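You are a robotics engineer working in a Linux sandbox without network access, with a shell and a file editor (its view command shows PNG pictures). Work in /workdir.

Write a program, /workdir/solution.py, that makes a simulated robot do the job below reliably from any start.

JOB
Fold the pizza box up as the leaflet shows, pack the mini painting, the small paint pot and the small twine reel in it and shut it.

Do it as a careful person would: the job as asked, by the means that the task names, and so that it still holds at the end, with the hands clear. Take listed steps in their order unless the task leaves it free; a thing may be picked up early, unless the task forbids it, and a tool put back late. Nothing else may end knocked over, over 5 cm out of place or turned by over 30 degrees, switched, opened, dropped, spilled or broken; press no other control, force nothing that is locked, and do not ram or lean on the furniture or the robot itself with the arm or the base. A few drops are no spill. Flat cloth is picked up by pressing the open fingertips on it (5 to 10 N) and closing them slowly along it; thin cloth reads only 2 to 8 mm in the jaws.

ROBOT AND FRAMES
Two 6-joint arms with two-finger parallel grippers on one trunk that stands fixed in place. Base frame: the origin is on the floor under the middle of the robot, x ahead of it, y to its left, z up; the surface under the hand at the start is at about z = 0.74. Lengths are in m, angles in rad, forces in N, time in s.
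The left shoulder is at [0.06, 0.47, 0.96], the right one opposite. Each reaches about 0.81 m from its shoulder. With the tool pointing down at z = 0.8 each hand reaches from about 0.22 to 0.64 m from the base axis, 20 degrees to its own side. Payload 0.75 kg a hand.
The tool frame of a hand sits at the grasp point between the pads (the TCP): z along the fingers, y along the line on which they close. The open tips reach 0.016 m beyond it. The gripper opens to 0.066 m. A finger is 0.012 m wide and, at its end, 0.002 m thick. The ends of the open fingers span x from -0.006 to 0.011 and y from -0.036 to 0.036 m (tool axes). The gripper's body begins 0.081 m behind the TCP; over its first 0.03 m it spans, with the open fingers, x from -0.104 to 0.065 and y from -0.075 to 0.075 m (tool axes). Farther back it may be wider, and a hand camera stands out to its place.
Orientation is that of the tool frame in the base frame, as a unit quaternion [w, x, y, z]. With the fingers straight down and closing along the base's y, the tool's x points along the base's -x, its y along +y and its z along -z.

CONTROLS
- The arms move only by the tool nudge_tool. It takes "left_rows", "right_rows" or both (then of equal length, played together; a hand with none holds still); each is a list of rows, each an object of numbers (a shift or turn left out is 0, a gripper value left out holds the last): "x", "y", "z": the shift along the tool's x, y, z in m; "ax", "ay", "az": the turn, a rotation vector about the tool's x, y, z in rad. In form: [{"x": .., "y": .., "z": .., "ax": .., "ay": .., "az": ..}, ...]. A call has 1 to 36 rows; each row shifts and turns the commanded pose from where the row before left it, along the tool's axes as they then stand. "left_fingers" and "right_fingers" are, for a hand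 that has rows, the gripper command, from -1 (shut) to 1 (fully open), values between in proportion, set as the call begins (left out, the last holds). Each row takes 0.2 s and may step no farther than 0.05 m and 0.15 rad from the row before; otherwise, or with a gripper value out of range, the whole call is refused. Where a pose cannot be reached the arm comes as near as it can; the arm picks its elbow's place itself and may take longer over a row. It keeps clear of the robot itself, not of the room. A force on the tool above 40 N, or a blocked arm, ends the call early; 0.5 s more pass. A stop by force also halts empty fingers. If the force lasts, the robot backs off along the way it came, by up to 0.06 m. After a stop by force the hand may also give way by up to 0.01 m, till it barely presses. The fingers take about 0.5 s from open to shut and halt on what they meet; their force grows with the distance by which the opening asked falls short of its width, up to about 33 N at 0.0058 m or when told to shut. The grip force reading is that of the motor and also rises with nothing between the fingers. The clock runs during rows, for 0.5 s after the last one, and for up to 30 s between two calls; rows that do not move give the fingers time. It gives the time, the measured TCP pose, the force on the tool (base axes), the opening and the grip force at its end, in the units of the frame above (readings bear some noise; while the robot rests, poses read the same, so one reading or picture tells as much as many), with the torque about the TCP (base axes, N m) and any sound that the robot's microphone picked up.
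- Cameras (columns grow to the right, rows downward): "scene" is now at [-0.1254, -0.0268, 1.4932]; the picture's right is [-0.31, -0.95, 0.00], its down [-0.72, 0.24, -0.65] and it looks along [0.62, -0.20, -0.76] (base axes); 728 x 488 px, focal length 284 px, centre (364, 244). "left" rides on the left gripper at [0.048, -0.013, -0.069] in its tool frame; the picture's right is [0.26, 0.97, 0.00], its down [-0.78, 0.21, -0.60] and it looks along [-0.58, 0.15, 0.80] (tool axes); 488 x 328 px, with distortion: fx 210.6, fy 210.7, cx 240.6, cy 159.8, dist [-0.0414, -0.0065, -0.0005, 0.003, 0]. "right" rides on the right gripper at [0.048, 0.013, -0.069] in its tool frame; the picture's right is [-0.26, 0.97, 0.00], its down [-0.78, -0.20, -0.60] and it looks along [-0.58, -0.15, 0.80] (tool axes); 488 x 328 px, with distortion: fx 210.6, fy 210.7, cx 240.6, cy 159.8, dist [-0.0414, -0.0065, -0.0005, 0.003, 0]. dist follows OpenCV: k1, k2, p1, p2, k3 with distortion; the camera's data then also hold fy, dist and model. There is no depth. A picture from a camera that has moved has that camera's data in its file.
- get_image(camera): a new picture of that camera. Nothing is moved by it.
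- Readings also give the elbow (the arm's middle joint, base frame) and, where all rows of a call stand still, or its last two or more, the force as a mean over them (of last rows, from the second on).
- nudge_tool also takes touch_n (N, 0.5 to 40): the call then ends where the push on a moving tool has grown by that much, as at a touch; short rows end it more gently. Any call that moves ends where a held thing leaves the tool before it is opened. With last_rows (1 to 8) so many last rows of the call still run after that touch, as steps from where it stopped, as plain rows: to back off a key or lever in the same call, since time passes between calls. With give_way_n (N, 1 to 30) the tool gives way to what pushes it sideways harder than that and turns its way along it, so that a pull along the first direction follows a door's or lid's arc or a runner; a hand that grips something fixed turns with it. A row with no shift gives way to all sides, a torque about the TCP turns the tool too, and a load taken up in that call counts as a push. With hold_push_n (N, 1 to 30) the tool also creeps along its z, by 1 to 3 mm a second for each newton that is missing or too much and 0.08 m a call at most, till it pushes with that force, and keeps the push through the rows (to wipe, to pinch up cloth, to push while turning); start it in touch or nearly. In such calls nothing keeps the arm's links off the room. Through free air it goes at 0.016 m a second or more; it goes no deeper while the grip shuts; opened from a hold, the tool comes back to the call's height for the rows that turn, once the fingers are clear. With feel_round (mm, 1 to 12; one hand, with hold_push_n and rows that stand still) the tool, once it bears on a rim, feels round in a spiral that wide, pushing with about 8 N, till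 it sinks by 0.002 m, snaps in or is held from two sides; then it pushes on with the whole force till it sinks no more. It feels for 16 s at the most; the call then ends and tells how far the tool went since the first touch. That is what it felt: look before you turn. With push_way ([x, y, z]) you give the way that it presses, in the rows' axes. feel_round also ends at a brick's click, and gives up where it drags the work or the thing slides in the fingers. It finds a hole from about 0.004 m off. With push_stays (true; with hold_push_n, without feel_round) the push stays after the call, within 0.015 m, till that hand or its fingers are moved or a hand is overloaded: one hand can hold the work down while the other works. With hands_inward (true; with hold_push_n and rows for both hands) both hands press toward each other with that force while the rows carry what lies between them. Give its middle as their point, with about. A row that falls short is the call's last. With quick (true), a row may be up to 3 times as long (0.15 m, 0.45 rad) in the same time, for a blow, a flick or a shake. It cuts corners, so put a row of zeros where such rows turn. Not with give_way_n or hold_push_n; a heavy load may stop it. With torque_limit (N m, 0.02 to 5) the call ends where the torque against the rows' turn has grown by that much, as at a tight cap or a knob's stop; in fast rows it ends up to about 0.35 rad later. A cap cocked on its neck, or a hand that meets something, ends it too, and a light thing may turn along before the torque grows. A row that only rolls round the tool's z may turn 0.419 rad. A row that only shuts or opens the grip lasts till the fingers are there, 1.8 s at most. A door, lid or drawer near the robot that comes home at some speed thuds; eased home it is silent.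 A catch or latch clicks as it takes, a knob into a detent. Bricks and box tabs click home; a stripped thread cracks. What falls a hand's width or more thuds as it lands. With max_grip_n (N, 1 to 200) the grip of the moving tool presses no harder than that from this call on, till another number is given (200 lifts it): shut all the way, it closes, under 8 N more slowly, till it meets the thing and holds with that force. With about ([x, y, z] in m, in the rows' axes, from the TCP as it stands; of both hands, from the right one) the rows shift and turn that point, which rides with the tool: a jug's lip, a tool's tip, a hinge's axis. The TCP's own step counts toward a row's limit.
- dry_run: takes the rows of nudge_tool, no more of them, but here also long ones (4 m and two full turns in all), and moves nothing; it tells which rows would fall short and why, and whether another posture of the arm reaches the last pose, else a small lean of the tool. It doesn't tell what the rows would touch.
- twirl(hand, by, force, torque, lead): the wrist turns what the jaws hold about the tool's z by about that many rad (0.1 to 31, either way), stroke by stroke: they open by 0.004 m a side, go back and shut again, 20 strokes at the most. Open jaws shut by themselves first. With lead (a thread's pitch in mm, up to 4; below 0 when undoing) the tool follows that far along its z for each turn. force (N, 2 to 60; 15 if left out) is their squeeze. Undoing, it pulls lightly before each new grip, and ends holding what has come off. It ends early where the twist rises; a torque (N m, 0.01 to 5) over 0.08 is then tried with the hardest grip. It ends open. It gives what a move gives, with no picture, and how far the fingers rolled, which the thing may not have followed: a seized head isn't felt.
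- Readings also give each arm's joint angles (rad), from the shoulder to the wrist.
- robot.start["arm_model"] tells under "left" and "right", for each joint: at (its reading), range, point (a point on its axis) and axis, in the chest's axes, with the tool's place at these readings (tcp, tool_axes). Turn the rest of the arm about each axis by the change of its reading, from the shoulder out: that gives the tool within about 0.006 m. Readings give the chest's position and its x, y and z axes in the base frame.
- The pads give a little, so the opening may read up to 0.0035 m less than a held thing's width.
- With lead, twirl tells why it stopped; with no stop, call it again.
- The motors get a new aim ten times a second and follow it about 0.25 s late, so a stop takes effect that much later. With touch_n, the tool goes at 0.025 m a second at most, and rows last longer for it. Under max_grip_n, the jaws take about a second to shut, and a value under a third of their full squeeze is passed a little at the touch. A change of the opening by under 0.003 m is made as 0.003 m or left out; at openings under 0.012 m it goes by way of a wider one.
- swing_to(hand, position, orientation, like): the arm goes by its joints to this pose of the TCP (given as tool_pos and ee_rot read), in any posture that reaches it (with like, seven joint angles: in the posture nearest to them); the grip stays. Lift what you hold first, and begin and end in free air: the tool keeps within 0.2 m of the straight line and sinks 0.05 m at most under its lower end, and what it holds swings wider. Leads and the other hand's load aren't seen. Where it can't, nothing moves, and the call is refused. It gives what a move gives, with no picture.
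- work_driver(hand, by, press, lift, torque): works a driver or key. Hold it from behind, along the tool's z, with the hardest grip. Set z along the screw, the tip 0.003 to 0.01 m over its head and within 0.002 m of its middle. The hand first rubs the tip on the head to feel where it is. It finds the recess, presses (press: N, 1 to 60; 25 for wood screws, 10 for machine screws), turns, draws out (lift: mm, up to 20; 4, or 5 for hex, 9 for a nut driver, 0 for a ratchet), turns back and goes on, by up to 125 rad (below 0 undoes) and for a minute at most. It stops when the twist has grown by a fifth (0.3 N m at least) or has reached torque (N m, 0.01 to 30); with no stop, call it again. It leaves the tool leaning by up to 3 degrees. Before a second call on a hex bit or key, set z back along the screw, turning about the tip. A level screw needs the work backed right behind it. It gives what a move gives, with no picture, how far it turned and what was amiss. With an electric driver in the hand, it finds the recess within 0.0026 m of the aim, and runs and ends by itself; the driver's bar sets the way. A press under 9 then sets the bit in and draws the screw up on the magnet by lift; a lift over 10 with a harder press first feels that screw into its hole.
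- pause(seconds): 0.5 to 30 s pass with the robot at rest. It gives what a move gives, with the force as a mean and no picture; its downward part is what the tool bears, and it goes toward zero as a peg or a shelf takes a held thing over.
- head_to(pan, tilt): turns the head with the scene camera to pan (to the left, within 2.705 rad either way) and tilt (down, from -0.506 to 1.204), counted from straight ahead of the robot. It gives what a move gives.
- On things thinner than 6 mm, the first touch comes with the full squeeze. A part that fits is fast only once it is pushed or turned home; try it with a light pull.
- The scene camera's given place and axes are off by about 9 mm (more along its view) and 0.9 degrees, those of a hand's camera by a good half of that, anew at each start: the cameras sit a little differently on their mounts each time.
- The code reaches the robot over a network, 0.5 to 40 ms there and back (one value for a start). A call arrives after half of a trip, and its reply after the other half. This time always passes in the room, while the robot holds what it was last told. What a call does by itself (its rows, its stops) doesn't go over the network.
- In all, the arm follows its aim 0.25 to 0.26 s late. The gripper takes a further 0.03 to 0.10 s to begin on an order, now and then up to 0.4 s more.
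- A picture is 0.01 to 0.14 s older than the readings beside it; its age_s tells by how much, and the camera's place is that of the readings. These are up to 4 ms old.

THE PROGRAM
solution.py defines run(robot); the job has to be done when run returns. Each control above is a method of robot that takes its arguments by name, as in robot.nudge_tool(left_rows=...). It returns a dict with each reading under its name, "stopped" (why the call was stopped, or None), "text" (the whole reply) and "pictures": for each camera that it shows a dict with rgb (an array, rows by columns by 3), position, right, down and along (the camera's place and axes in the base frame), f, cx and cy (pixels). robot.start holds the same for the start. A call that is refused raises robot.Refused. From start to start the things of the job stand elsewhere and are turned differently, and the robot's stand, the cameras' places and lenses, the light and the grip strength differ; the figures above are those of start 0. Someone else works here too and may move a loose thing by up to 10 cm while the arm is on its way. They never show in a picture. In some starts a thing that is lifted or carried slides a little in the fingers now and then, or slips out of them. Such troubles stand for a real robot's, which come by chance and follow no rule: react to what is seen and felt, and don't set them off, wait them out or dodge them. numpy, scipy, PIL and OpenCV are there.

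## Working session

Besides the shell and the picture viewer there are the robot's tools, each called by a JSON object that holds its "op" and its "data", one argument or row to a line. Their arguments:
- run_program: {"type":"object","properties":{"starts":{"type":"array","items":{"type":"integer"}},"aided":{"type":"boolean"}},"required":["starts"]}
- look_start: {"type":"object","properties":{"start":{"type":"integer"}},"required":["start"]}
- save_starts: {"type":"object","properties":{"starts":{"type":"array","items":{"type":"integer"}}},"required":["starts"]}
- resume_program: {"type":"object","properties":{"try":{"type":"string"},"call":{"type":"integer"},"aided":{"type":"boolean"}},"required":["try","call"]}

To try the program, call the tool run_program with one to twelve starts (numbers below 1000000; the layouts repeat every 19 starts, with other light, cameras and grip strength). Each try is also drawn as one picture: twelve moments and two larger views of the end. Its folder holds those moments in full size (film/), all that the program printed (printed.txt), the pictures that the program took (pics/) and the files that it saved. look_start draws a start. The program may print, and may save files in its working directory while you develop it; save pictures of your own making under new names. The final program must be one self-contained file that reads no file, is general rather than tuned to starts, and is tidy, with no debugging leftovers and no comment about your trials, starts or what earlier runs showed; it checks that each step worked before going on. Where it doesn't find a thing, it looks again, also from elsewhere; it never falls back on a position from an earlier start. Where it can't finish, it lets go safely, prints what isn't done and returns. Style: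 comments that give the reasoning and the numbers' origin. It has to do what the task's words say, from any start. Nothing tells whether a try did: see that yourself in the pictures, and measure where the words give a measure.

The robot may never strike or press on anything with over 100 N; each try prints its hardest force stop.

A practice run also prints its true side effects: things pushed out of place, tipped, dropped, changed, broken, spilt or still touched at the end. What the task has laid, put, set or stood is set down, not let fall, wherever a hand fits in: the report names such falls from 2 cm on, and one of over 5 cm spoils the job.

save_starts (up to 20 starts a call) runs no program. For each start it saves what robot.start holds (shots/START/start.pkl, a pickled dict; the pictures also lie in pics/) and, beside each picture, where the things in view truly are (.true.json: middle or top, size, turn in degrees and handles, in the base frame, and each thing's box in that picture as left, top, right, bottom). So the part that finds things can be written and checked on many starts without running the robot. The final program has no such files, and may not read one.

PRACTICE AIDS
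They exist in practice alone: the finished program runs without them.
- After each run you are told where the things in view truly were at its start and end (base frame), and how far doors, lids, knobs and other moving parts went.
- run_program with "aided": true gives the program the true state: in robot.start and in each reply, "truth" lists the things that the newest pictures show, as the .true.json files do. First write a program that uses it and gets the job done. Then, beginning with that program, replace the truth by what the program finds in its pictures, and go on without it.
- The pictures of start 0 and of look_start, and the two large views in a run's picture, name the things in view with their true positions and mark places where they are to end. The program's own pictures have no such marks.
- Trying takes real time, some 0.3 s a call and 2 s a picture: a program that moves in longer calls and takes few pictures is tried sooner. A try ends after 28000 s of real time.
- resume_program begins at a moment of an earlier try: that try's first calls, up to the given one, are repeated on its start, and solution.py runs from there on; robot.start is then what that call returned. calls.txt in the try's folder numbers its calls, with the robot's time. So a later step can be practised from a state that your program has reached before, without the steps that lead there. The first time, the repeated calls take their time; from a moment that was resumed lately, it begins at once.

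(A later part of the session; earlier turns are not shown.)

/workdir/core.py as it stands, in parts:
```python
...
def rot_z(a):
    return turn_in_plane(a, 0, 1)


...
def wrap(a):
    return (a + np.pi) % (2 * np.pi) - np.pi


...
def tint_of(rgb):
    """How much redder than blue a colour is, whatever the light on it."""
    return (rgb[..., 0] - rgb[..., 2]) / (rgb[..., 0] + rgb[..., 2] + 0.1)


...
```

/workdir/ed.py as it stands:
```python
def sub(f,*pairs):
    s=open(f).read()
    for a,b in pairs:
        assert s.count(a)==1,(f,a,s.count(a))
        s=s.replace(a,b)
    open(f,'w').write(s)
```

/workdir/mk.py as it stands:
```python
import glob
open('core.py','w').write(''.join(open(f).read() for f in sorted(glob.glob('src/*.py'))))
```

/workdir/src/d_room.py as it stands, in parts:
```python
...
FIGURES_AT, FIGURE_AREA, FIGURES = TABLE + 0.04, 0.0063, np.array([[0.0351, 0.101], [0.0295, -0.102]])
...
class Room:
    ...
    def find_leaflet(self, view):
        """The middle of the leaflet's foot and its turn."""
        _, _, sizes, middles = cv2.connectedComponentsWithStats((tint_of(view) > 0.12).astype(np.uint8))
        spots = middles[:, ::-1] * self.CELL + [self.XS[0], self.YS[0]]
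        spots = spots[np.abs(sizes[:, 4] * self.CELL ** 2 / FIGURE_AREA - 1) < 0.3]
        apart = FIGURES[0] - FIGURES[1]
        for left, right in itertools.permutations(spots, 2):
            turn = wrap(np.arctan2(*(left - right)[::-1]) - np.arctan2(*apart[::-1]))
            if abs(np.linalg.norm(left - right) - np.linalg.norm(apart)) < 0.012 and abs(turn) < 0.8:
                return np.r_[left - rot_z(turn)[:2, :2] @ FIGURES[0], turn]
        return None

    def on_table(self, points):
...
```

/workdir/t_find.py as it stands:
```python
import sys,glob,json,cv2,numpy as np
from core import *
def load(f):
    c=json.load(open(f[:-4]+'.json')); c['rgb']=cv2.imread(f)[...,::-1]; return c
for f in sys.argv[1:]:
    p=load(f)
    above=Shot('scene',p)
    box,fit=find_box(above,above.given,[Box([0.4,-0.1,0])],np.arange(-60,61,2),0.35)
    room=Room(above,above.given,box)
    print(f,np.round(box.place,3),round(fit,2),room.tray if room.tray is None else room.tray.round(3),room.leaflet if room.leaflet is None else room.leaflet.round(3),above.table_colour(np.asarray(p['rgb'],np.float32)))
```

```bash
cd /workdir && cat ed.py && python3 - <<'E'
from ed import sub
sub('src/d_room.py',('''        """The middle of the leaflet's foot and its turn."""
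        _, _, sizes, middles = cv2.connectedComponentsWithStats((tint_of(view) > 0.12).astype(np.uint8))
        spots = middles[:, ::-1] * self.CELL + [self.XS[0], self.YS[0]]
        spots = spots[np.abs(sizes[:, 4] * self.CELL ** 2 / FIGURE_AREA - 1) < 0.3]
        apart = FIGURES[0] - FIGURES[1]
        for left, right in itertools.permutations(spots, 2):
            turn = wrap(np.arctan2(*(left - right)[::-1]) - np.arctan2(*apart[::-1]))
            if abs(np.linalg.norm(left - right) - np.linalg.norm(apart)) < 0.012 and abs(turn) < 0.8:
                return np.r_[left - rot_z(turn)[:2, :2] @ FIGURES[0], turn]
        return None
''','''        """The middle of the leaflet's foot and its turn, from the two brown spots most like its pictures."""
        _, _, sizes, middles = cv2.connectedComponentsWithStats((tint_of(view) > 0.12).astype(np.uint8))
        spots = middles[:, ::-1] * self.CELL + [self.XS[0], self.YS[0]]
        scales = np.sqrt(sizes[:, 4] / FIGURE_AREA) * self.CELL
        apart = FIGURES[0] - FIGURES[1]
        # Until they are measured, the camera's errors may scale the view by over a tenth, but all of it alike.
        place, least = None, 0.15
        for left, right in itertools.permutations(np.flatnonzero(np.abs(scales - 1) < 0.3), 2):
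            way = spots[left] - spots[right]
            turn = wrap(np.arctan2(*way[::-1]) - np.arctan2(*apart[::-1]))
            unlike = np.ptp([scales[left], scales[right], np.linalg.norm(way) / np.linalg.norm(apart)])
            if unlike < least and abs(turn) < 0.8:
                place, least = np.r_[spots[left] - rot_z(turn)[:2, :2] @ FIGURES[0], turn], unlike
        return place
'''))
E
python3 mk.py && python3 t_find.py runs/12[89]_start*/pics/003_scene.png runs/117_start*/pics/003_scene.png runs/129_start588/pics/00[579]_scene.png; cat runs/129_start570/printed.txt; cat src/f_fold.py
```

```text
def sub(f,*pairs):
    s=open(f).read()
    for a,b in pairs:
        assert s.count(a)==1,(f,a,s.count(a))
        s=s.replace(a,b)
    open(f,'w').write(s)
runs/128_start382/pics/003_scene.png [ 0.33  -0.03  -0.419] 1.07 [0.478 0.285 0.279] [ 0.546 -0.125  0.029] [220. 207. 182.]
runs/128_start383/pics/003_scene.png [ 0.406 -0.158  0.175] 1.18 [0.394 0.153 0.14 ] [ 0.574 -0.287  0.036] [219. 217. 201.]
runs/128_start384/pics/003_scene.png [ 0.338 -0.102  0.209] 1.03 [0.352 0.198 0.07 ] [ 0.565 -0.146  0.187] [217. 209. 185.]
runs/128_start385/pics/003_scene.png [ 0.302 -0.186 -0.035] 1.03 [ 0.463  0.153 -0.279] [ 0.498 -0.246 -0.053] [239. 237. 211.]
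runs/128_start387/pics/003_scene.png [ 0.314 -0.174 -0.14 ] 1.06 [0.352 0.141 0.279] [ 0.553 -0.201  0.112] [223. 228. 215.]
runs/128_start388/pics/003_scene.png [ 0.302 -0.058 -0.279] 0.96 [ 0.475  0.288 -0.07 ] [ 0.538 -0.063  0.031] [195. 198. 190.]
runs/128_start390/pics/003_scene.png [ 0.378 -0.146  0.   ] 1.35 [ 0.457  0.201 -0.314] [ 0.579 -0.167 -0.011] [209. 201. 177.]
runs/128_start392/pics/003_scene.png [ 0.362 -0.094 -0.244] 1.19 [0.367 0.21  0.   ] [ 0.538 -0.104  0.059] [218. 201. 174.]
runs/128_start393/pics/003_scene.png [ 0.39  -0.142 -0.07 ] 1.74 [0.442 0.192 0.175] [ 0.582 -0.229  0.128] [233. 232. 226.]
runs/128_start394/pics/003_scene.png [ 0.33  -0.23   0.035] 1.1 [0.496 0.072 0.314] [ 0.549 -0.254 -0.053] [230. 230. 219.]
runs/128_start396/pics/003_scene.png [ 0.358 -0.07   0.14 ] 1.37 [ 0.508  0.264 -0.489] [ 0.581 -0.122 -0.003] [219. 213. 195.]
runs/128_start397/pics/003_scene.png [ 0.306 -0.066 -0.244] 0.93 [ 0.4    0.252 -0.14 ] [ 0.571 -0.104 -0.131] [213. 214. 208.]
runs/129_start570/pics/003_scene.png [ 0.374 -0.214  0.105] 1.71 [ 0.37   0.108 -0.14 ] [ 0.553 -0.173 -0.089] [210. 197. 175.]
runs/129_start571/pics/003_scene.png [ 0.362 -0.062 -0.628] 1.09 [ 0.448  0.249 -0.175] [ 0.586 -0.075 -0.091] [206. 207. 198.]
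runs/129_start572/pics/003_scene.png [ 0.322 -0.05  -0.384] 1.05 [0.46  0.264 0.314] [ 0.544 -0.14   0.06 ] [245. 215. 186.]
runs/129_start573/pics/003_scene.png [ 0.426 -0.186  0.14 ] 1.51 [0.421 0.141 0.105] [ 0.599 -0.317  0.014] [200. 195. 173.]
runs/129_start575/pics/003_scene.png [ 0.294 -0.194 -0.07 ] 1.04 [ 0.46   0.144 -0.279] [ 0.486 -0.26  -0.082] [190. 196. 195.]
runs/129_start576/pics/003_scene.png [ 0.39  -0.174 -0.314] 1.17 [ 0.556  0.096 -0.035] [ 0.594 -0.233 -0.068] [237. 253. 253.]
runs/129_start578/pics/003_scene.png [ 0.314 -0.062 -0.244] 1.06 [ 0.478  0.291 -0.07 ] [ 0.551 -0.059  0.06 ] [187. 186. 171.]
runs/129_start579/pics/003_scene.png [ 0.238 -0.058  0.105] 0.85 [0.454 0.267 0.244] [ 0.506 -0.141 -0.104] [223. 218. 212.]
runs/129_start581/pics/003_scene.png [ 0.358 -0.25   0.454] 1.33 [0.406 0.111 0.07 ] [ 0.598 -0.174 -0.044] [205.5 201.  192. ]
runs/129_start584/pics/003_scene.png [ 0.314 -0.206  0.035] 0.84 [0.478 0.084 0.314] [ 0.53  -0.234 -0.046] [200. 196. 185.]
runs/129_start585/pics/003_scene.png [ 0.29  -0.074  0.175] 1.15 [0.373 0.276 0.   ] [ 0.475 -0.109  0.002] [210. 203. 182.]
runs/129_start588/pics/003_scene.png [ 0.478 -0.234 -0.035] 0.79 [ 0.427  0.129 -0.314] [ 0.622 -0.204  0.176] [197. 194. 180.]
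runs/117_start190/pics/003_scene.png [ 0.386 -0.226  0.105] 1.59 [ 0.382  0.093 -0.175] [ 0.562 -0.188 -0.087] [200. 198. 185.]
runs/117_start191/pics/003_scene.png [ 0.358 -0.05  -0.593] 1.02 [ 0.439  0.264 -0.175] [ 0.582 -0.059 -0.083] [212. 211. 201.]
runs/117_start192/pics/003_scene.png [ 0.334 -0.046 -0.384] 1.07 [0.472 0.27  0.314] [ 0.555 -0.136  0.07 ] [223. 211. 185.]
runs/117_start193/pics/003_scene.png [ 0.418 -0.162  0.175] 1.45 [0.406 0.156 0.14 ] [ 0.584 -0.289  0.026] [225.  214.5 196. ]
runs/117_start195/pics/003_scene.png [ 0.294 -0.174 -0.035] 1.02 [ 0.457  0.162 -0.279] [ 0.489 -0.238 -0.064] [235. 227. 207.]
runs/117_start196/pics/003_scene.png [ 0.402 -0.146 -0.314] 1.04 [ 0.568  0.126 -0.035] [ 0.611 -0.206 -0.066] [224. 218. 204.]
runs/117_start199/pics/003_scene.png [ 0.234 -0.062  0.105] 0.86 [0.448 0.258 0.209] [ 0.499 -0.147 -0.107] [231. 221. 206.]
runs/117_start201/pics/003_scene.png [ 0.406 -0.274  0.489] 1.38 [0.442 0.093 0.07 ] [ 0.651 -0.188  0.003] [251. 241. 226.]
runs/117_start205/pics/003_scene.png [ 0.31  -0.102  0.175] 1.07 [0.394 0.252 0.   ] [ 0.499 -0.132  0.012] [214. 207. 199.]
runs/117_start206/pics/003_scene.png [ 0.35  -0.046  0.175] 1.48 [ 0.499  0.294 -0.454] [ 0.577 -0.092  0.013] [203. 201. 182.]
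runs/117_start207/pics/003_scene.png [ 0.298 -0.042 -0.244] 0.86 [ 0.4    0.279 -0.14 ] [ 0.563 -0.078 -0.148] [230. 224. 208.]
runs/117_start208/pics/003_scene.png [ 0.514 -0.238 -0.07 ] 1.7 [ 0.472  0.129 -0.349] [ 0.682 -0.219  0.177] [249. 231. 210.]
runs/129_start588/pics/005_scene.png [ 0.47  -0.234 -0.035] 0.76 [ 0.421  0.126 -0.314] [ 0.611 -0.204  0.178] [202. 200. 184.]
runs/129_start588/pics/007_scene.png [ 0.478 -0.234 -0.035] 0.77 [ 0.427  0.129 -0.314] [ 0.62  -0.204  0.17 ] [199. 196. 181.]
runs/129_start588/pics/009_scene.png [ 0.47  -0.234 -0.035] 0.74 [ 0.412  0.126 -0.314] [ 0.607 -0.205  0.185] [206. 204. 188.]
Done after 80 s: finding the blank
Done after 195 s: the far side wall
Done after 413 s: the near side wall
Done after 472 s: the near back ear
Done after 535 s: the far back ear
Done after 572 s: the far front ear
Done after 627 s: the near front ear
Done after 678 s: the front wall
Done after 747 s: the inner wall
Trouble with the far wing: the far wing does not stay up
Trouble with the far wing: the far wing does not stay up
Trouble with the far wing: the far wing does not stay up
Not done: the far wing, the near wing, the flap, the back wall, the packing, shutting the lid


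# ---------------------------------------------------------------- folding

# The creases spring back: bent to an angle they come to rest at about 0.55 of it, less 5 degrees.
# So each has to be bent nearly double to stay upright.

FLAT = 4        # degrees below which a panel's edge is as good as on the table


class Pinch:
    """Folds a panel up with one hand: one fingertip pins the card inside the crease, the other takes the edge.

    The hand tilts about the inner fingertip. Lengths are in mm, angles in degrees."""

    # Where to take each panel: a point of its crease, the way to its edge, and its width.
    PANELS = {"far side": ((91.6, 0, 3), U, 48), "near side": ((-91.6, 0, 3), -U, 48),
              "far wing": ((87, -250, 3), U, 40), "near wing": ((-87, -250, 3), -U, 40),
              "flap": ((0, -327.4, 3), -V, 40.2)}

    def __init__(self, bench, name, side):
        self.bench, self.arm, self.side = bench, bench.right, side
        self.crease, self.out, self.length = self.PANELS[name]
        self.anchor = self.inside(18)
        self.tilt, self.eased = 0.0, 0.0

    def inside(self, by):
        return self.crease - self.out * (by + 2)        # the fingertip is 2 mm thick

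    def pose(self, tilt, width, force=(0, 0, 0), anchor=None):
        R = tool_axes(self.out * sind(tilt) - UP * cosd(tilt), -self.side * (self.out * cosd(tilt) + UP * sind(tilt)))
        at = self.anchor if anchor is None else anchor
        return Pose(at, R, finger(self.side, (width + 4) * MM), force, width * MM)

    def extremes(self):
        near, far = self.inside(13), self.inside(self.length + 2)
        return [self.pose(0, 66, anchor=near), self.pose(-4, 66, anchor=near), self.pose(25, 50, anchor=near),
                self.pose(50, 50, anchor=near), self.pose(50, 15, anchor=near), self.pose(36, 20, anchor=far)]

    @property
    def width(self):
        return self.arm.width / MM

    def land(self, inside, tilt, width, force):
        self.anchor, self.tilt, self.eased = self.inside(inside), tilt, 0.0
        pose = self.pose(tilt, width)
        self.bench.follow(self.arm, [pose.at_height(70), pose.at_height(9)], pose.width, max_grip_n=200)
        self.bench.push(self.arm, [pose.but(force=-UP * f) for f in np.linspace(3, 0.7 * force, 3)], most=26)
        self.settle()

    def settle(self):
        """Takes the spot that the inner fingertip has come to as its own."""
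        self.anchor = self.bench.landed(self.arm, self.pose(self.tilt, self.width), 4).at

    def step(self, tilt, width, opening, grip, down, inward=0.0, rate=5.0, rows=1, most=31):
        """Tilts on, `rate` degrees a row, while the inner fingertip stays pressed on its spot.

        width is what the jaws are expected to come to, opening what they are told."""
        # A call ends at a force reading of 40 N, so press less while it is over 31.
        excess = self.arm.force - 31
        self.eased = max(0.0, self.eased + (excess if excess > 0 else excess / 2))
        force = -UP * max(8, down - self.eased) - self.out * inward
        rows = max(rows, int(abs(tilt - self.tilt) / rate) + 1)
        widths = np.linspace(self.width if abs(width - self.width) <= 5 else width, width, rows + 1)[1:]
        poses = [self.pose(t, w, force) for t, w in zip(np.linspace(self.tilt, tilt, rows + 1)[1:], widths)]
        self.tilt = tilt
        self.bench.push(self.arm, poses, None if opening is None else opening * MM, most, max_grip_n=grip)

    def catch(self, angle, inside, down):
        """Lands astride the panel and closes lightly on its edge."""
        reach = self.length * cosd(angle)
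        inside = min(inside, 63 - reach)
        width, tilt = inside + reach, -1.0
        self.land(inside, -3.6 if angle < FLAT else tilt, min(66, width + 4.5), down)
        if angle < FLAT:
            # Both fingertips bear now, one on the card and one on the table: ease the outer one
            # off the table, or it would stick there.
            inner, outer = (self.bench.where(self.arm, finger(s * self.side, self.arm.width)) for s in (1, -1))
            tilt = np.degrees((outer[2] - inner[2]) / self.width) + 0.45
            self.step(tilt, self.width, None, 200, down, rows=2)
        self.step(tilt, width, width - 8, 9, down, 2, rows=3)
        self.settle()

    def loosen(self, angle, inside, grip):
        """From flat the edge comes along only by friction on the pad's very tip.

        That takes a squeeze of some 20 N, which the inner finger holds only if it presses with all it may."""
        self.catch(angle, inside, 26)
        self.step(self.tilt + 0.3, self.width, None, 9, 33, 3, rows=2, most=42)
        self.step(self.tilt, self.width - 1, self.width - 8, grip, 33, 0.3 * grip, rows=2, most=42)
        for tilt, down in ((5, 33), (11, 33), (17, 30), (23, 27)):
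            self.step(tilt, self.width - 0.4, None, grip, down, 0.3 * grip, rate=2.0, most=42)

    def lift(self, angle):
        """With the edge some way up the pad a light squeeze will do; more would push the card through."""
        self.catch(angle, 18, 24)
        inside = np.clip(self.width - self.length * cosd(angle), 0, 20)
        for tilt in (16, 32, 48):
            drop = min(inside * sind(tilt) + self.length * sind(angle), self.length)
            width = inside * cosd(tilt) + np.sqrt(self.length ** 2 - drop ** 2) - 2
            self.step(tilt, width, width - 8, 9, 24, 3, rate=2.5)

    def close_on(self, angle, most_tilt, upto):
        """With the panel's edge well up the outer pad, closing the jaws bends it on."""
        inside = min(self.length + 2, 60 - self.length * cosd(angle))
        self.land(inside, 0, 66, 17)
        last = None
        angles = np.arange(angle + 8, upto + 0.1)
        for a in angles:
            tilt = np.clip(a - (78 if angle < 60 else 88), 0, most_tilt)
            # The opening at which the pad touches the edge, or its tip the panel's face.
            width = ((self.length * cosd(a) + inside) * cosd(tilt) + (self.length * sind(a) - 1.5) * sind(tilt)
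                     + 1.5 * sind(a - tilt))
            if a - tilt > 85:
                width = max(width, (inside * sind(a) + 1.5 * (1 + cosd(a))) / sind(a - tilt))
            if last is None or tilt - last[0] >= 16 or last[1] - width >= 8 or a == angles[-1]:
                last = (tilt, width)
                self.step(tilt, max(width, self.width - 9), max(0, width - 1), 12, 17, 2)

    def fold(self, angle, upto):
        self.close_on(angle, 50, upto)

    def flatten(self, angle, tilt):
        """With the inner finger beyond the panel's reach, the outer one lays it down; the less tilt, the flatter."""
        self.close_on(angle, 36, 150)
        for t in np.linspace(36, tilt, int((36 - tilt) / 11) + 2):
            self.step(t, 20, 20, 200, 24, 3)

    def leave(self):
        """Lets the panel spring back slowly, so that it does not fling the box, and lifts the hand."""
        tilt, width = self.tilt, self.width
        n = int((66 - width) / 8) + 1
        for k in range(n + 1):
            now = width + (66 - width) * k / n
            with contextlib.suppress(Stopped):
                self.step(tilt * (1 - k / n), now, now if k else None, 12, 12)
        self.bench.withdraw(self.arm, OPEN)


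def toward(angle):
    """The direction in the box's (v, z) plane at an angle from v."""
    return np.array([0, cosd(angle), sind(angle)])


def on_roll(front, rolled, out):
    """The point `out` mm from the roll on the inner wall's outside, the roll's two creases sharing `rolled`."""
    return (np.array([0, 96.4, 1.5]) + 48.2 * toward(front) + 6 * toward(front + rolled / 2)
            + out * toward(front + rolled) + 1.5 * toward(front + rolled - 90))


def on_lid(back, lid, out, off=0.0):
    """The point `out` mm from the lid's crease and `off` mm from the card's middle toward its outside."""
    return (np.array([0, -96.5, 1.5]) + 48 * toward(180 - back) + out * toward(180 - back - lid)
            + off * toward(270 - back - lid))


def pitched(axis):
    """A tool that closes in the box's (v, z) plane, its body lying toward(axis) from its tips."""
    return tool_axes(-toward(axis), toward(axis - 90))


SINGLE_WALL, DOUBLE_WALL = 0.0055, 0.013    # the jaws read 8 mm on the rolled front wall: the bounds of that


class Folder(Bench):
    """The leaflet's steps. Each is tried, looked at, and tried again where it fell short."""

    def fold_up(self, name, least, upto=141):
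        """Steps 2 and 6: a side wall, wing or flap, till it rests at `least` degrees or more."""
        pinches = [Pinch(self, name, side) for side in (1, -1)]
        flattest = 16 if name.endswith("side") else 22      # tilts of the hand that bend either to about 150 degrees
        # A wing's angle is seen only roughly: however it looks, it is laid flat once, and twice if that is cut short.
        owed = 2 * name.endswith("wing")
        holds = itertools.cycle(((18, 19), (18, 16), (12, 21), (18, 23), (12, 14)))
        for _ in range(24):
            if self.box[name] >= least and owed <= 0:
                return
            pinch = pinches[self.prepare([[(self.right, p.extremes())] for p in pinches], -0.015 * pinches[0].out)]
            angle = self.box[name]
            with contextlib.suppress(Stopped):
                if angle < FLAT:
< truncated lines 240-304 >
...lf):
        self.look(self.left, [{"front": front, "top": rolled * 0.55, "inner": rolled * 0.45}
                              for front in range(0, 96, 6) for rolled in (0, 10, 20, 32, 46, 62, 80, 100, 125, 175)
                              if rolled <= 2 * front + 10])

    def pin_floor(self):
        return Pose((0, -65, 3), leaning(0, -30, U), width=0.0)

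    def raise_front(self):
        """Step 4. The right hand tips the box up by a side wall, so that a finger of the left gets under the front."""
        right, left = self.right, self.left

        def finger_at(u, points):
            return [Pose((u, v, z), leaning(-10, 30, V), finger(1, OPEN)) for _, v, z in points]

        under = [(0, 215, 10), (0, 204, 3), (0, 191, 3), on_roll(10, 15, 40)]
        lift = [on_roll(front, 24, 40) for front in (30, 50, 70, 80)]
        away = lift[2:0:-1] + [(0, 170, 70), (0, 185, 80), (0, 185, 110)]
        clamps = [Pose((s * 91.6, -25, 28), leaning(0, -25, closing), width=0.045)
                  for s in (-1, 1) for closing in (U, -U)]
        extremes = [under[0], under[2], lift[-1]]
        for _ in range(6):
            if self.box["front"] > 28:
                return
            # Close to the wall that is held, the finger does not tip the box over.
            clamp = clamps[self.prepare([[(right, [clamp]), (left, finger_at(0.7 * clamp.at[0], extremes))]
                                         for clamp in clamps])]
            u = 0.7 * clamp.at[0]
            with contextlib.suppress(Stopped):
                self.clamp(right, clamp, 26)
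                self.follow(right, [clamp.but(clamp.at + 22 * UP)] * 2, step=0.008)
                self.follow(left, finger_at(u, under), OPEN, 0.007)
                self.follow(right, [clamp] * 2, step=0.008)
                self.follow(left, finger_at(u, lift), step=0.008)
                self.follow(left, finger_at(u, away))
            self.withdraw(left)
            self.withdraw(right, 0.04)
            self.look_at_front()
        raise Stuck("the front wall does not come up")

    def roll_front(self):
        """Step 5: one finger leads the inner wall over and down, and the jaws close it on the front wall."""
        arm = self.left

        def leading(front, rolled, out, lean, width, off=0):
            return Pose(on_roll(front, rolled, out) + off * toward(front + rolled - 90), leaning(-5, lean, V),
                        finger(-1, width * MM), width=width * MM)

        def closing(v, z, lean, width, down):
            return Pose((0, v, z), leaning(-5, lean, V), finger(1, max(width, 9) * MM), (0, 0, -down), width * MM)

        # The roll presses the ears down and so draws the side walls upright, but only while the front
        # wall does not bear on them: the outer finger lets that lean back by 5 degrees at first.
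        # The inner finger stays on the inner wall's face till that is 60 degrees down, or its edge would
        # jam on the pad; then it takes the edge itself, for the tabs drag on the bottom.
        over = [closing(*step) for step in ((104, 43, 19, 50, 3), (104, 38, 16, 45, 5), (103.5, 36, 10, 41, 7),
                                            (103, 33, 5, 36, 8), (101.5, 27, 0, 32, 8), (100, 19, 0, 28, 8),
                                            (99.5, 12, 0, 28, 7))]
        for _ in range(7):
            if self.heard.count("click") >= 2:
                self.box = self.box.bent({"front": 90, "top": 81, "inner": 98, "far side": 89, "near side": 89,
                                          "far front ear": 90, "near front ear": 90})
                return
            front, rolled = self.box["front"], min(self.box["top"] + self.box["inner"], 115)
            if rolled < 45:
                start = leading(front, rolled + 5, 42, 40, 56, off=15)
                up = [leading(max(a, front), max(b, rolled), 42, lean, 56) for a, b, lean in
                      ((55, 22, 40), (72, 28, 35), (86, 35, 30), (86, 60, 22))]
            else:       # once it has been bent, the inner wall no longer drags the front wall up
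                start = leading(front, rolled, 36, np.clip(195 - front - rolled, 15, 48), 60, off=15)
                up = [leading(a, rolled, 36, np.clip(195 - a - rolled, 15, 48), 48) for a in np.linspace(front, 83, 4)]
            # The finger comes in aslant, to get past the panel's edge to its underside.
            extremes = [start.but(start.at + (0, 22, 30)), start, over[0], over[4], closing(99, 5, 0, 9, 0)]
            self.prepare([[(self.right, [self.pin_floor()]), (arm, extremes)]])
            with contextlib.suppress(Stopped):
                self.hold_down(self.right, self.pin_floor(), 20)
                self.follow(arm, [start], start.width)
                self.follow(arm, up, up[0].width, 0.008)
                for each in over[0 if rolled < 70 else 2:]:
                    self.push(arm, [each] * 2, each.width, max_grip_n=200)
                    # Forced down on an ear that is not in its place, the inner wall would lever the roll open.
                    if each.at[2] < 35 and self.where(arm, each.point)[2] > each.at[2] + 8:
                        raise Stopped("the inner wall lies on an ear")
                for gap in (27, 23, 23):
                    for each in (closing(99, 4.5, 0, gap, 8), closing(99, 5, 0, 19, 0), closing(99, 6, 0, 0, -1)):
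                        self.push(arm, [each] * (2 if each.width else 4), each.width)
                    if not DOUBLE_WALL < arm.width < 0.024:
                        break
                if SINGLE_WALL < arm.width < DOUBLE_WALL:
                    self.click_home()
            self.let_go_of_front()
            if self.heard.count("click") < 2:
                self.look_at_front()
        raise Stuck("the inner wall does not click home")

    def click_home(self):
        """The tabs go into their slots when the pads, squeezing the double wall, are pushed down along it."""
        arm = self.left
        for u, grip in ((0, 20), (0, 17), (0, 24), (25, 24), (-25, 24), (0, 30)):
            astride = Pose((u, 93.5, 24), leaning(-5, 0, V), width=0.016)
            self.grip(arm, astride.width)
            self.follow(arm, [astride, astride], step=0.006)
            self.grip(arm, 0.0, max_grip_n=grip)
            self.grip(arm, 0.0)
            for force, rows in ((16, 3), (30, 3), (8, 2)):
                self.push(arm, [astride.but(astride.at - 12 * UP, -UP * force)] * rows, most=36)
            if self.heard.count("click") >= 2:
                return

    def let_go_of_front(self):
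        if self.left.width < DOUBLE_WALL:
            self.withdraw(self.left, 0.03)
        else:       # the inner wall will spring back: make room for it
            with contextlib.suppress(Stopped):
                self.follow(self.left, [Pose((0, 76, max(20, self.where(self.left)[2])), leaning(-5, 0, V))], OPEN)
            self.withdraw(self.left, OPEN, 125)     # unrolled, the wall stands 105 mm high
        self.withdraw(self.right)

    def look_at_lid(self, flaps):
        self.look(None, [{"back": back, "lid": lid, "flap": flap}
                         for back in range(0, 93, 6) for lid in range(0, min(back + 13, 97), 6)
                         for flap in ([88] if back + lid > 165 else flaps)])

    def raise_back(self):
        """Step 7, while the left hand pins the bottom: the right lifts the lid by its flap, then forks it over."""
        arm = self.right
        pin = Pose((0, 10, 3), leaning(0, 35, V), width=0.0)

        def by_flap(back, out=20):
            flap = 180 - back - self.box["flap"]
            return Pose(on_lid(back, 0, 183 + min(4, 0.15 * back)) + out * toward(flap),
                        pitched(flap + min(12, 0.3 * back)), width=0.04)

        def fork(back, lid, out, off, axis):
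            return Pose(on_lid(back, lid, out, off), pitched(axis), finger(-1, OPEN))

        up_and_down = [by_flap(a) for a in np.r_[np.linspace(5, 58, 11), np.linspace(53, 18, 7)]]
        over = [fork(*step) for step in ((35, 3, 165, 2, 145), (55, 7, 162, 2, 135), (70, 10, 160, 2, 120),
                                         (85, 15, 160, 2, 100), (90, 33, 160, 2, 82))]
        back_again = [fork(*step) for step in ((85, 15, 160, 2, 100), (60, 12, 160, 2, 122), (38, 10, 165, 5, 138),
                                               (38, 10, 225, 5, 138))]
        for _ in range(6):
            back, lid = self.box["back"], self.box["lid"]
            if back + lid > 35:
                return
            if back + lid < 9:
                self.prepare([[(self.left, [pin]), (arm, [by_flap(0, 70), by_flap(0), by_flap(58)])]])
                with contextlib.suppress(Stopped):
                    self.hold_down(self.left, pin, 15)
                    self.follow(arm, [by_flap(0, 70), by_flap(0)], 0.04)
                    self.grip(arm, 0.0, max_grip_n=20)
                    self.follow(arm, up_and_down, step=0.02)
                    self.grip(arm, 0.04, max_grip_n=200)
                    self.follow(arm, [by_flap(18, 75)], step=0.02)
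            else:
                under = [fork(back, lid, *step) for step in
                         ((215, -90, 110), (225, -20, 125), (205, 15, 135), (168, 12, 140))]
                self.prepare([[(self.left, [pin]), (arm, under[:2] + over[::2])]])
                with contextlib.suppress(Stopped):
                    self.hold_down(self.left, pin, 15)
                    self.follow(arm, under, OPEN, 0.02)
                    self.follow(arm, over + back_again)
            self.withdraw(arm, max(0.04, arm.width))
            self.withdraw(self.left)
            self.look_at_lid([self.box["flap"]])
        raise Stuck("the back wall does not stay up")

    def lid_angle(self):
        """The angle at which the right hand holds the lid, as seen from above; if that is not clear, as meant."""
        guesses = [{"back": back, "lid": lid} for back in (84, 90) for lid in range(52, 90, 3)]
        box, _, share = track(self.box, *self.from_above(), guesses)
        return box["back"] + box["lid"] - 90 if share > 0.7 else self.box["lid"]

    def shut_lid(self):
        """Step 8. The right hand lays the lid down with one finger while its other backs the box.

        The left first stops the box from sliding forward, then wipes the flap in behind the front wall.
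        The lid has no catch: it holds because the flap springs against the inner wall."""
        right, left = self.right, self.left

        def lean(back, lid, out, off, axis, force=0):
            return Pose(on_lid(back, lid, out, off), pitched(axis), finger(1, 0.06),
                        force * toward(90 - back - lid), 0.06)

        def press(force, *lids):
            return [lean(90, lid, 52, 2, 170 - 0.7 * lid, force) for lid in lids]

        def backing(v, axis):
            return Pose((0, v, 37), pitched(axis), finger(-1, 0.06), width=0.06)

        def wipe(v, z, tilt, inward=0, down=0):
            """The fingertips' narrow sides; tilted by 11 degrees these stand upright."""
            return Pose((0, v, z), leaning(-3, tilt, -U), np.array([0.008, 0, 0.017]), (0, -inward, -down), 0.04)

        stop = Pose((0, 115, 40), leaning(-5, 55, V), width=0.0)
        # The flap's edge passes the wall's top when the lid is at 77 degrees, and by then has to hang straight down.
        flap_in = [wipe(*step) for step in
                   ((135, 60, 5), (110, 60, 5, 1), (97, 61, 10, 2), (88, 66, 14, 3), (82, 73, 18, 3))]
        flap_down = [flap_in[-1], wipe(82, 60, 24, 4, 1)]
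        on_top = wipe(68, 49, 22)
        for _ in range(6):
            back, lid, flap = (self.box[name] for name in ("back", "lid", "flap"))
            if back > 82 and lid > 84:
                return
            if lid < 25:
                behind = [lean(back, lid, *step) for step in
                          ((235, 70, 150), (215, 45, 150), (130, 30, 155), (105, 15, 160))]
                over = [lean(*step) for step in ((55, 14, 90, 2, 162), (70, 20, 75, 2, 160), (85, 25, 62, 2, 150),
                                                 (90, 35, 55, 2, 142), (90, 48, 52, 2, 136))]
            else:       # a lid that has sprung open is bent already: the lower finger pushes the back wall up
                behind = [backing(-195, 150).hover(), backing(-195, 150)]
                over = [backing(-140, 150), backing(-105, 150), backing(-99, 140)]
            ready = np.clip(81 - 0.225 * flap, 65, 75)      # the flap's edge then stands 30 mm over the fingertips
            self.prepare([[(left, [stop, stop.but((0, 100, 32))]), (left, [flap_in[1], flap_down[1], on_top.hover()]),
                           (right, [behind[0], behind[-1]] + over[::2] + press(0, 90))]])
            with contextlib.suppress(Stopped):
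                self.follow(left, [stop.but((0, 112, 32)), stop.but((0, 100, 32))], 0.0, 0.008)
                self.follow(right, behind, 0.06, 0.02)
                self.follow(right, over)
                _, strain = self.insist(right, press(2, *np.linspace(57, ready, 4)))
                self.follow(left, [stop.but((0, 150, 50)), stop.but((0, 170, 90))], step=0.02)
                self.box = self.box.bent({"back": 90, "lid": ready})
                self.travel(left, left.reach(*wipe(150, 90, 10).tool(self.box.place)), 0.04)
                # So near its crease, a millimetre of the finger's error is a degree of the lid's.
                too_far = self.lid_angle() - ready
                if abs(too_far) > 3:
                    better = press(0, ready - np.clip(too_far, -8, 12))[0]
                    self.play(right, [(right.reach(*better.tool(self.box.place)), strain)] * 2)
                self.follow(left, flap_in[:1], step=0.02)
                self.insist(left, blended(flap_in, 0.006))
                self.push(right, press(9, 72, 75))
                holding_in = self.insist(left, blended(flap_down, 0.005))
                # Fingertips that nothing holds back have slipped over the flap: pressing on would flatten it.
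                if self.where(left, on_top.point)[1] > 68:
                    # The flap sticks to the fingertips, but slides down past them while they move sideways.
                    self.push(right, press(14, 79, 81))
                    for width in (0.064, 0.02, 0.064, 0.04):
                        self.play(left, [holding_in] * 2, width)
                    self.insist(right, press(14, 81))
                    self.follow(left, [wipe(110, 66, 20), wipe(120, 100, 15)])
                    self.insist(right, press(9, 86, 90))
                    self.follow(left, [on_top.at_height(100), on_top.at_height(60)])
                    self.push(left, [on_top.but(force=-UP * down) for down in (4, 8, 8)])
            self.withdraw(left)
            self.withdraw(right)
            for arm in (left, right):
                self.park(arm)
            self.look_at_lid((10, 35, 60))
        raise Stuck("the lid does not stay shut")
```

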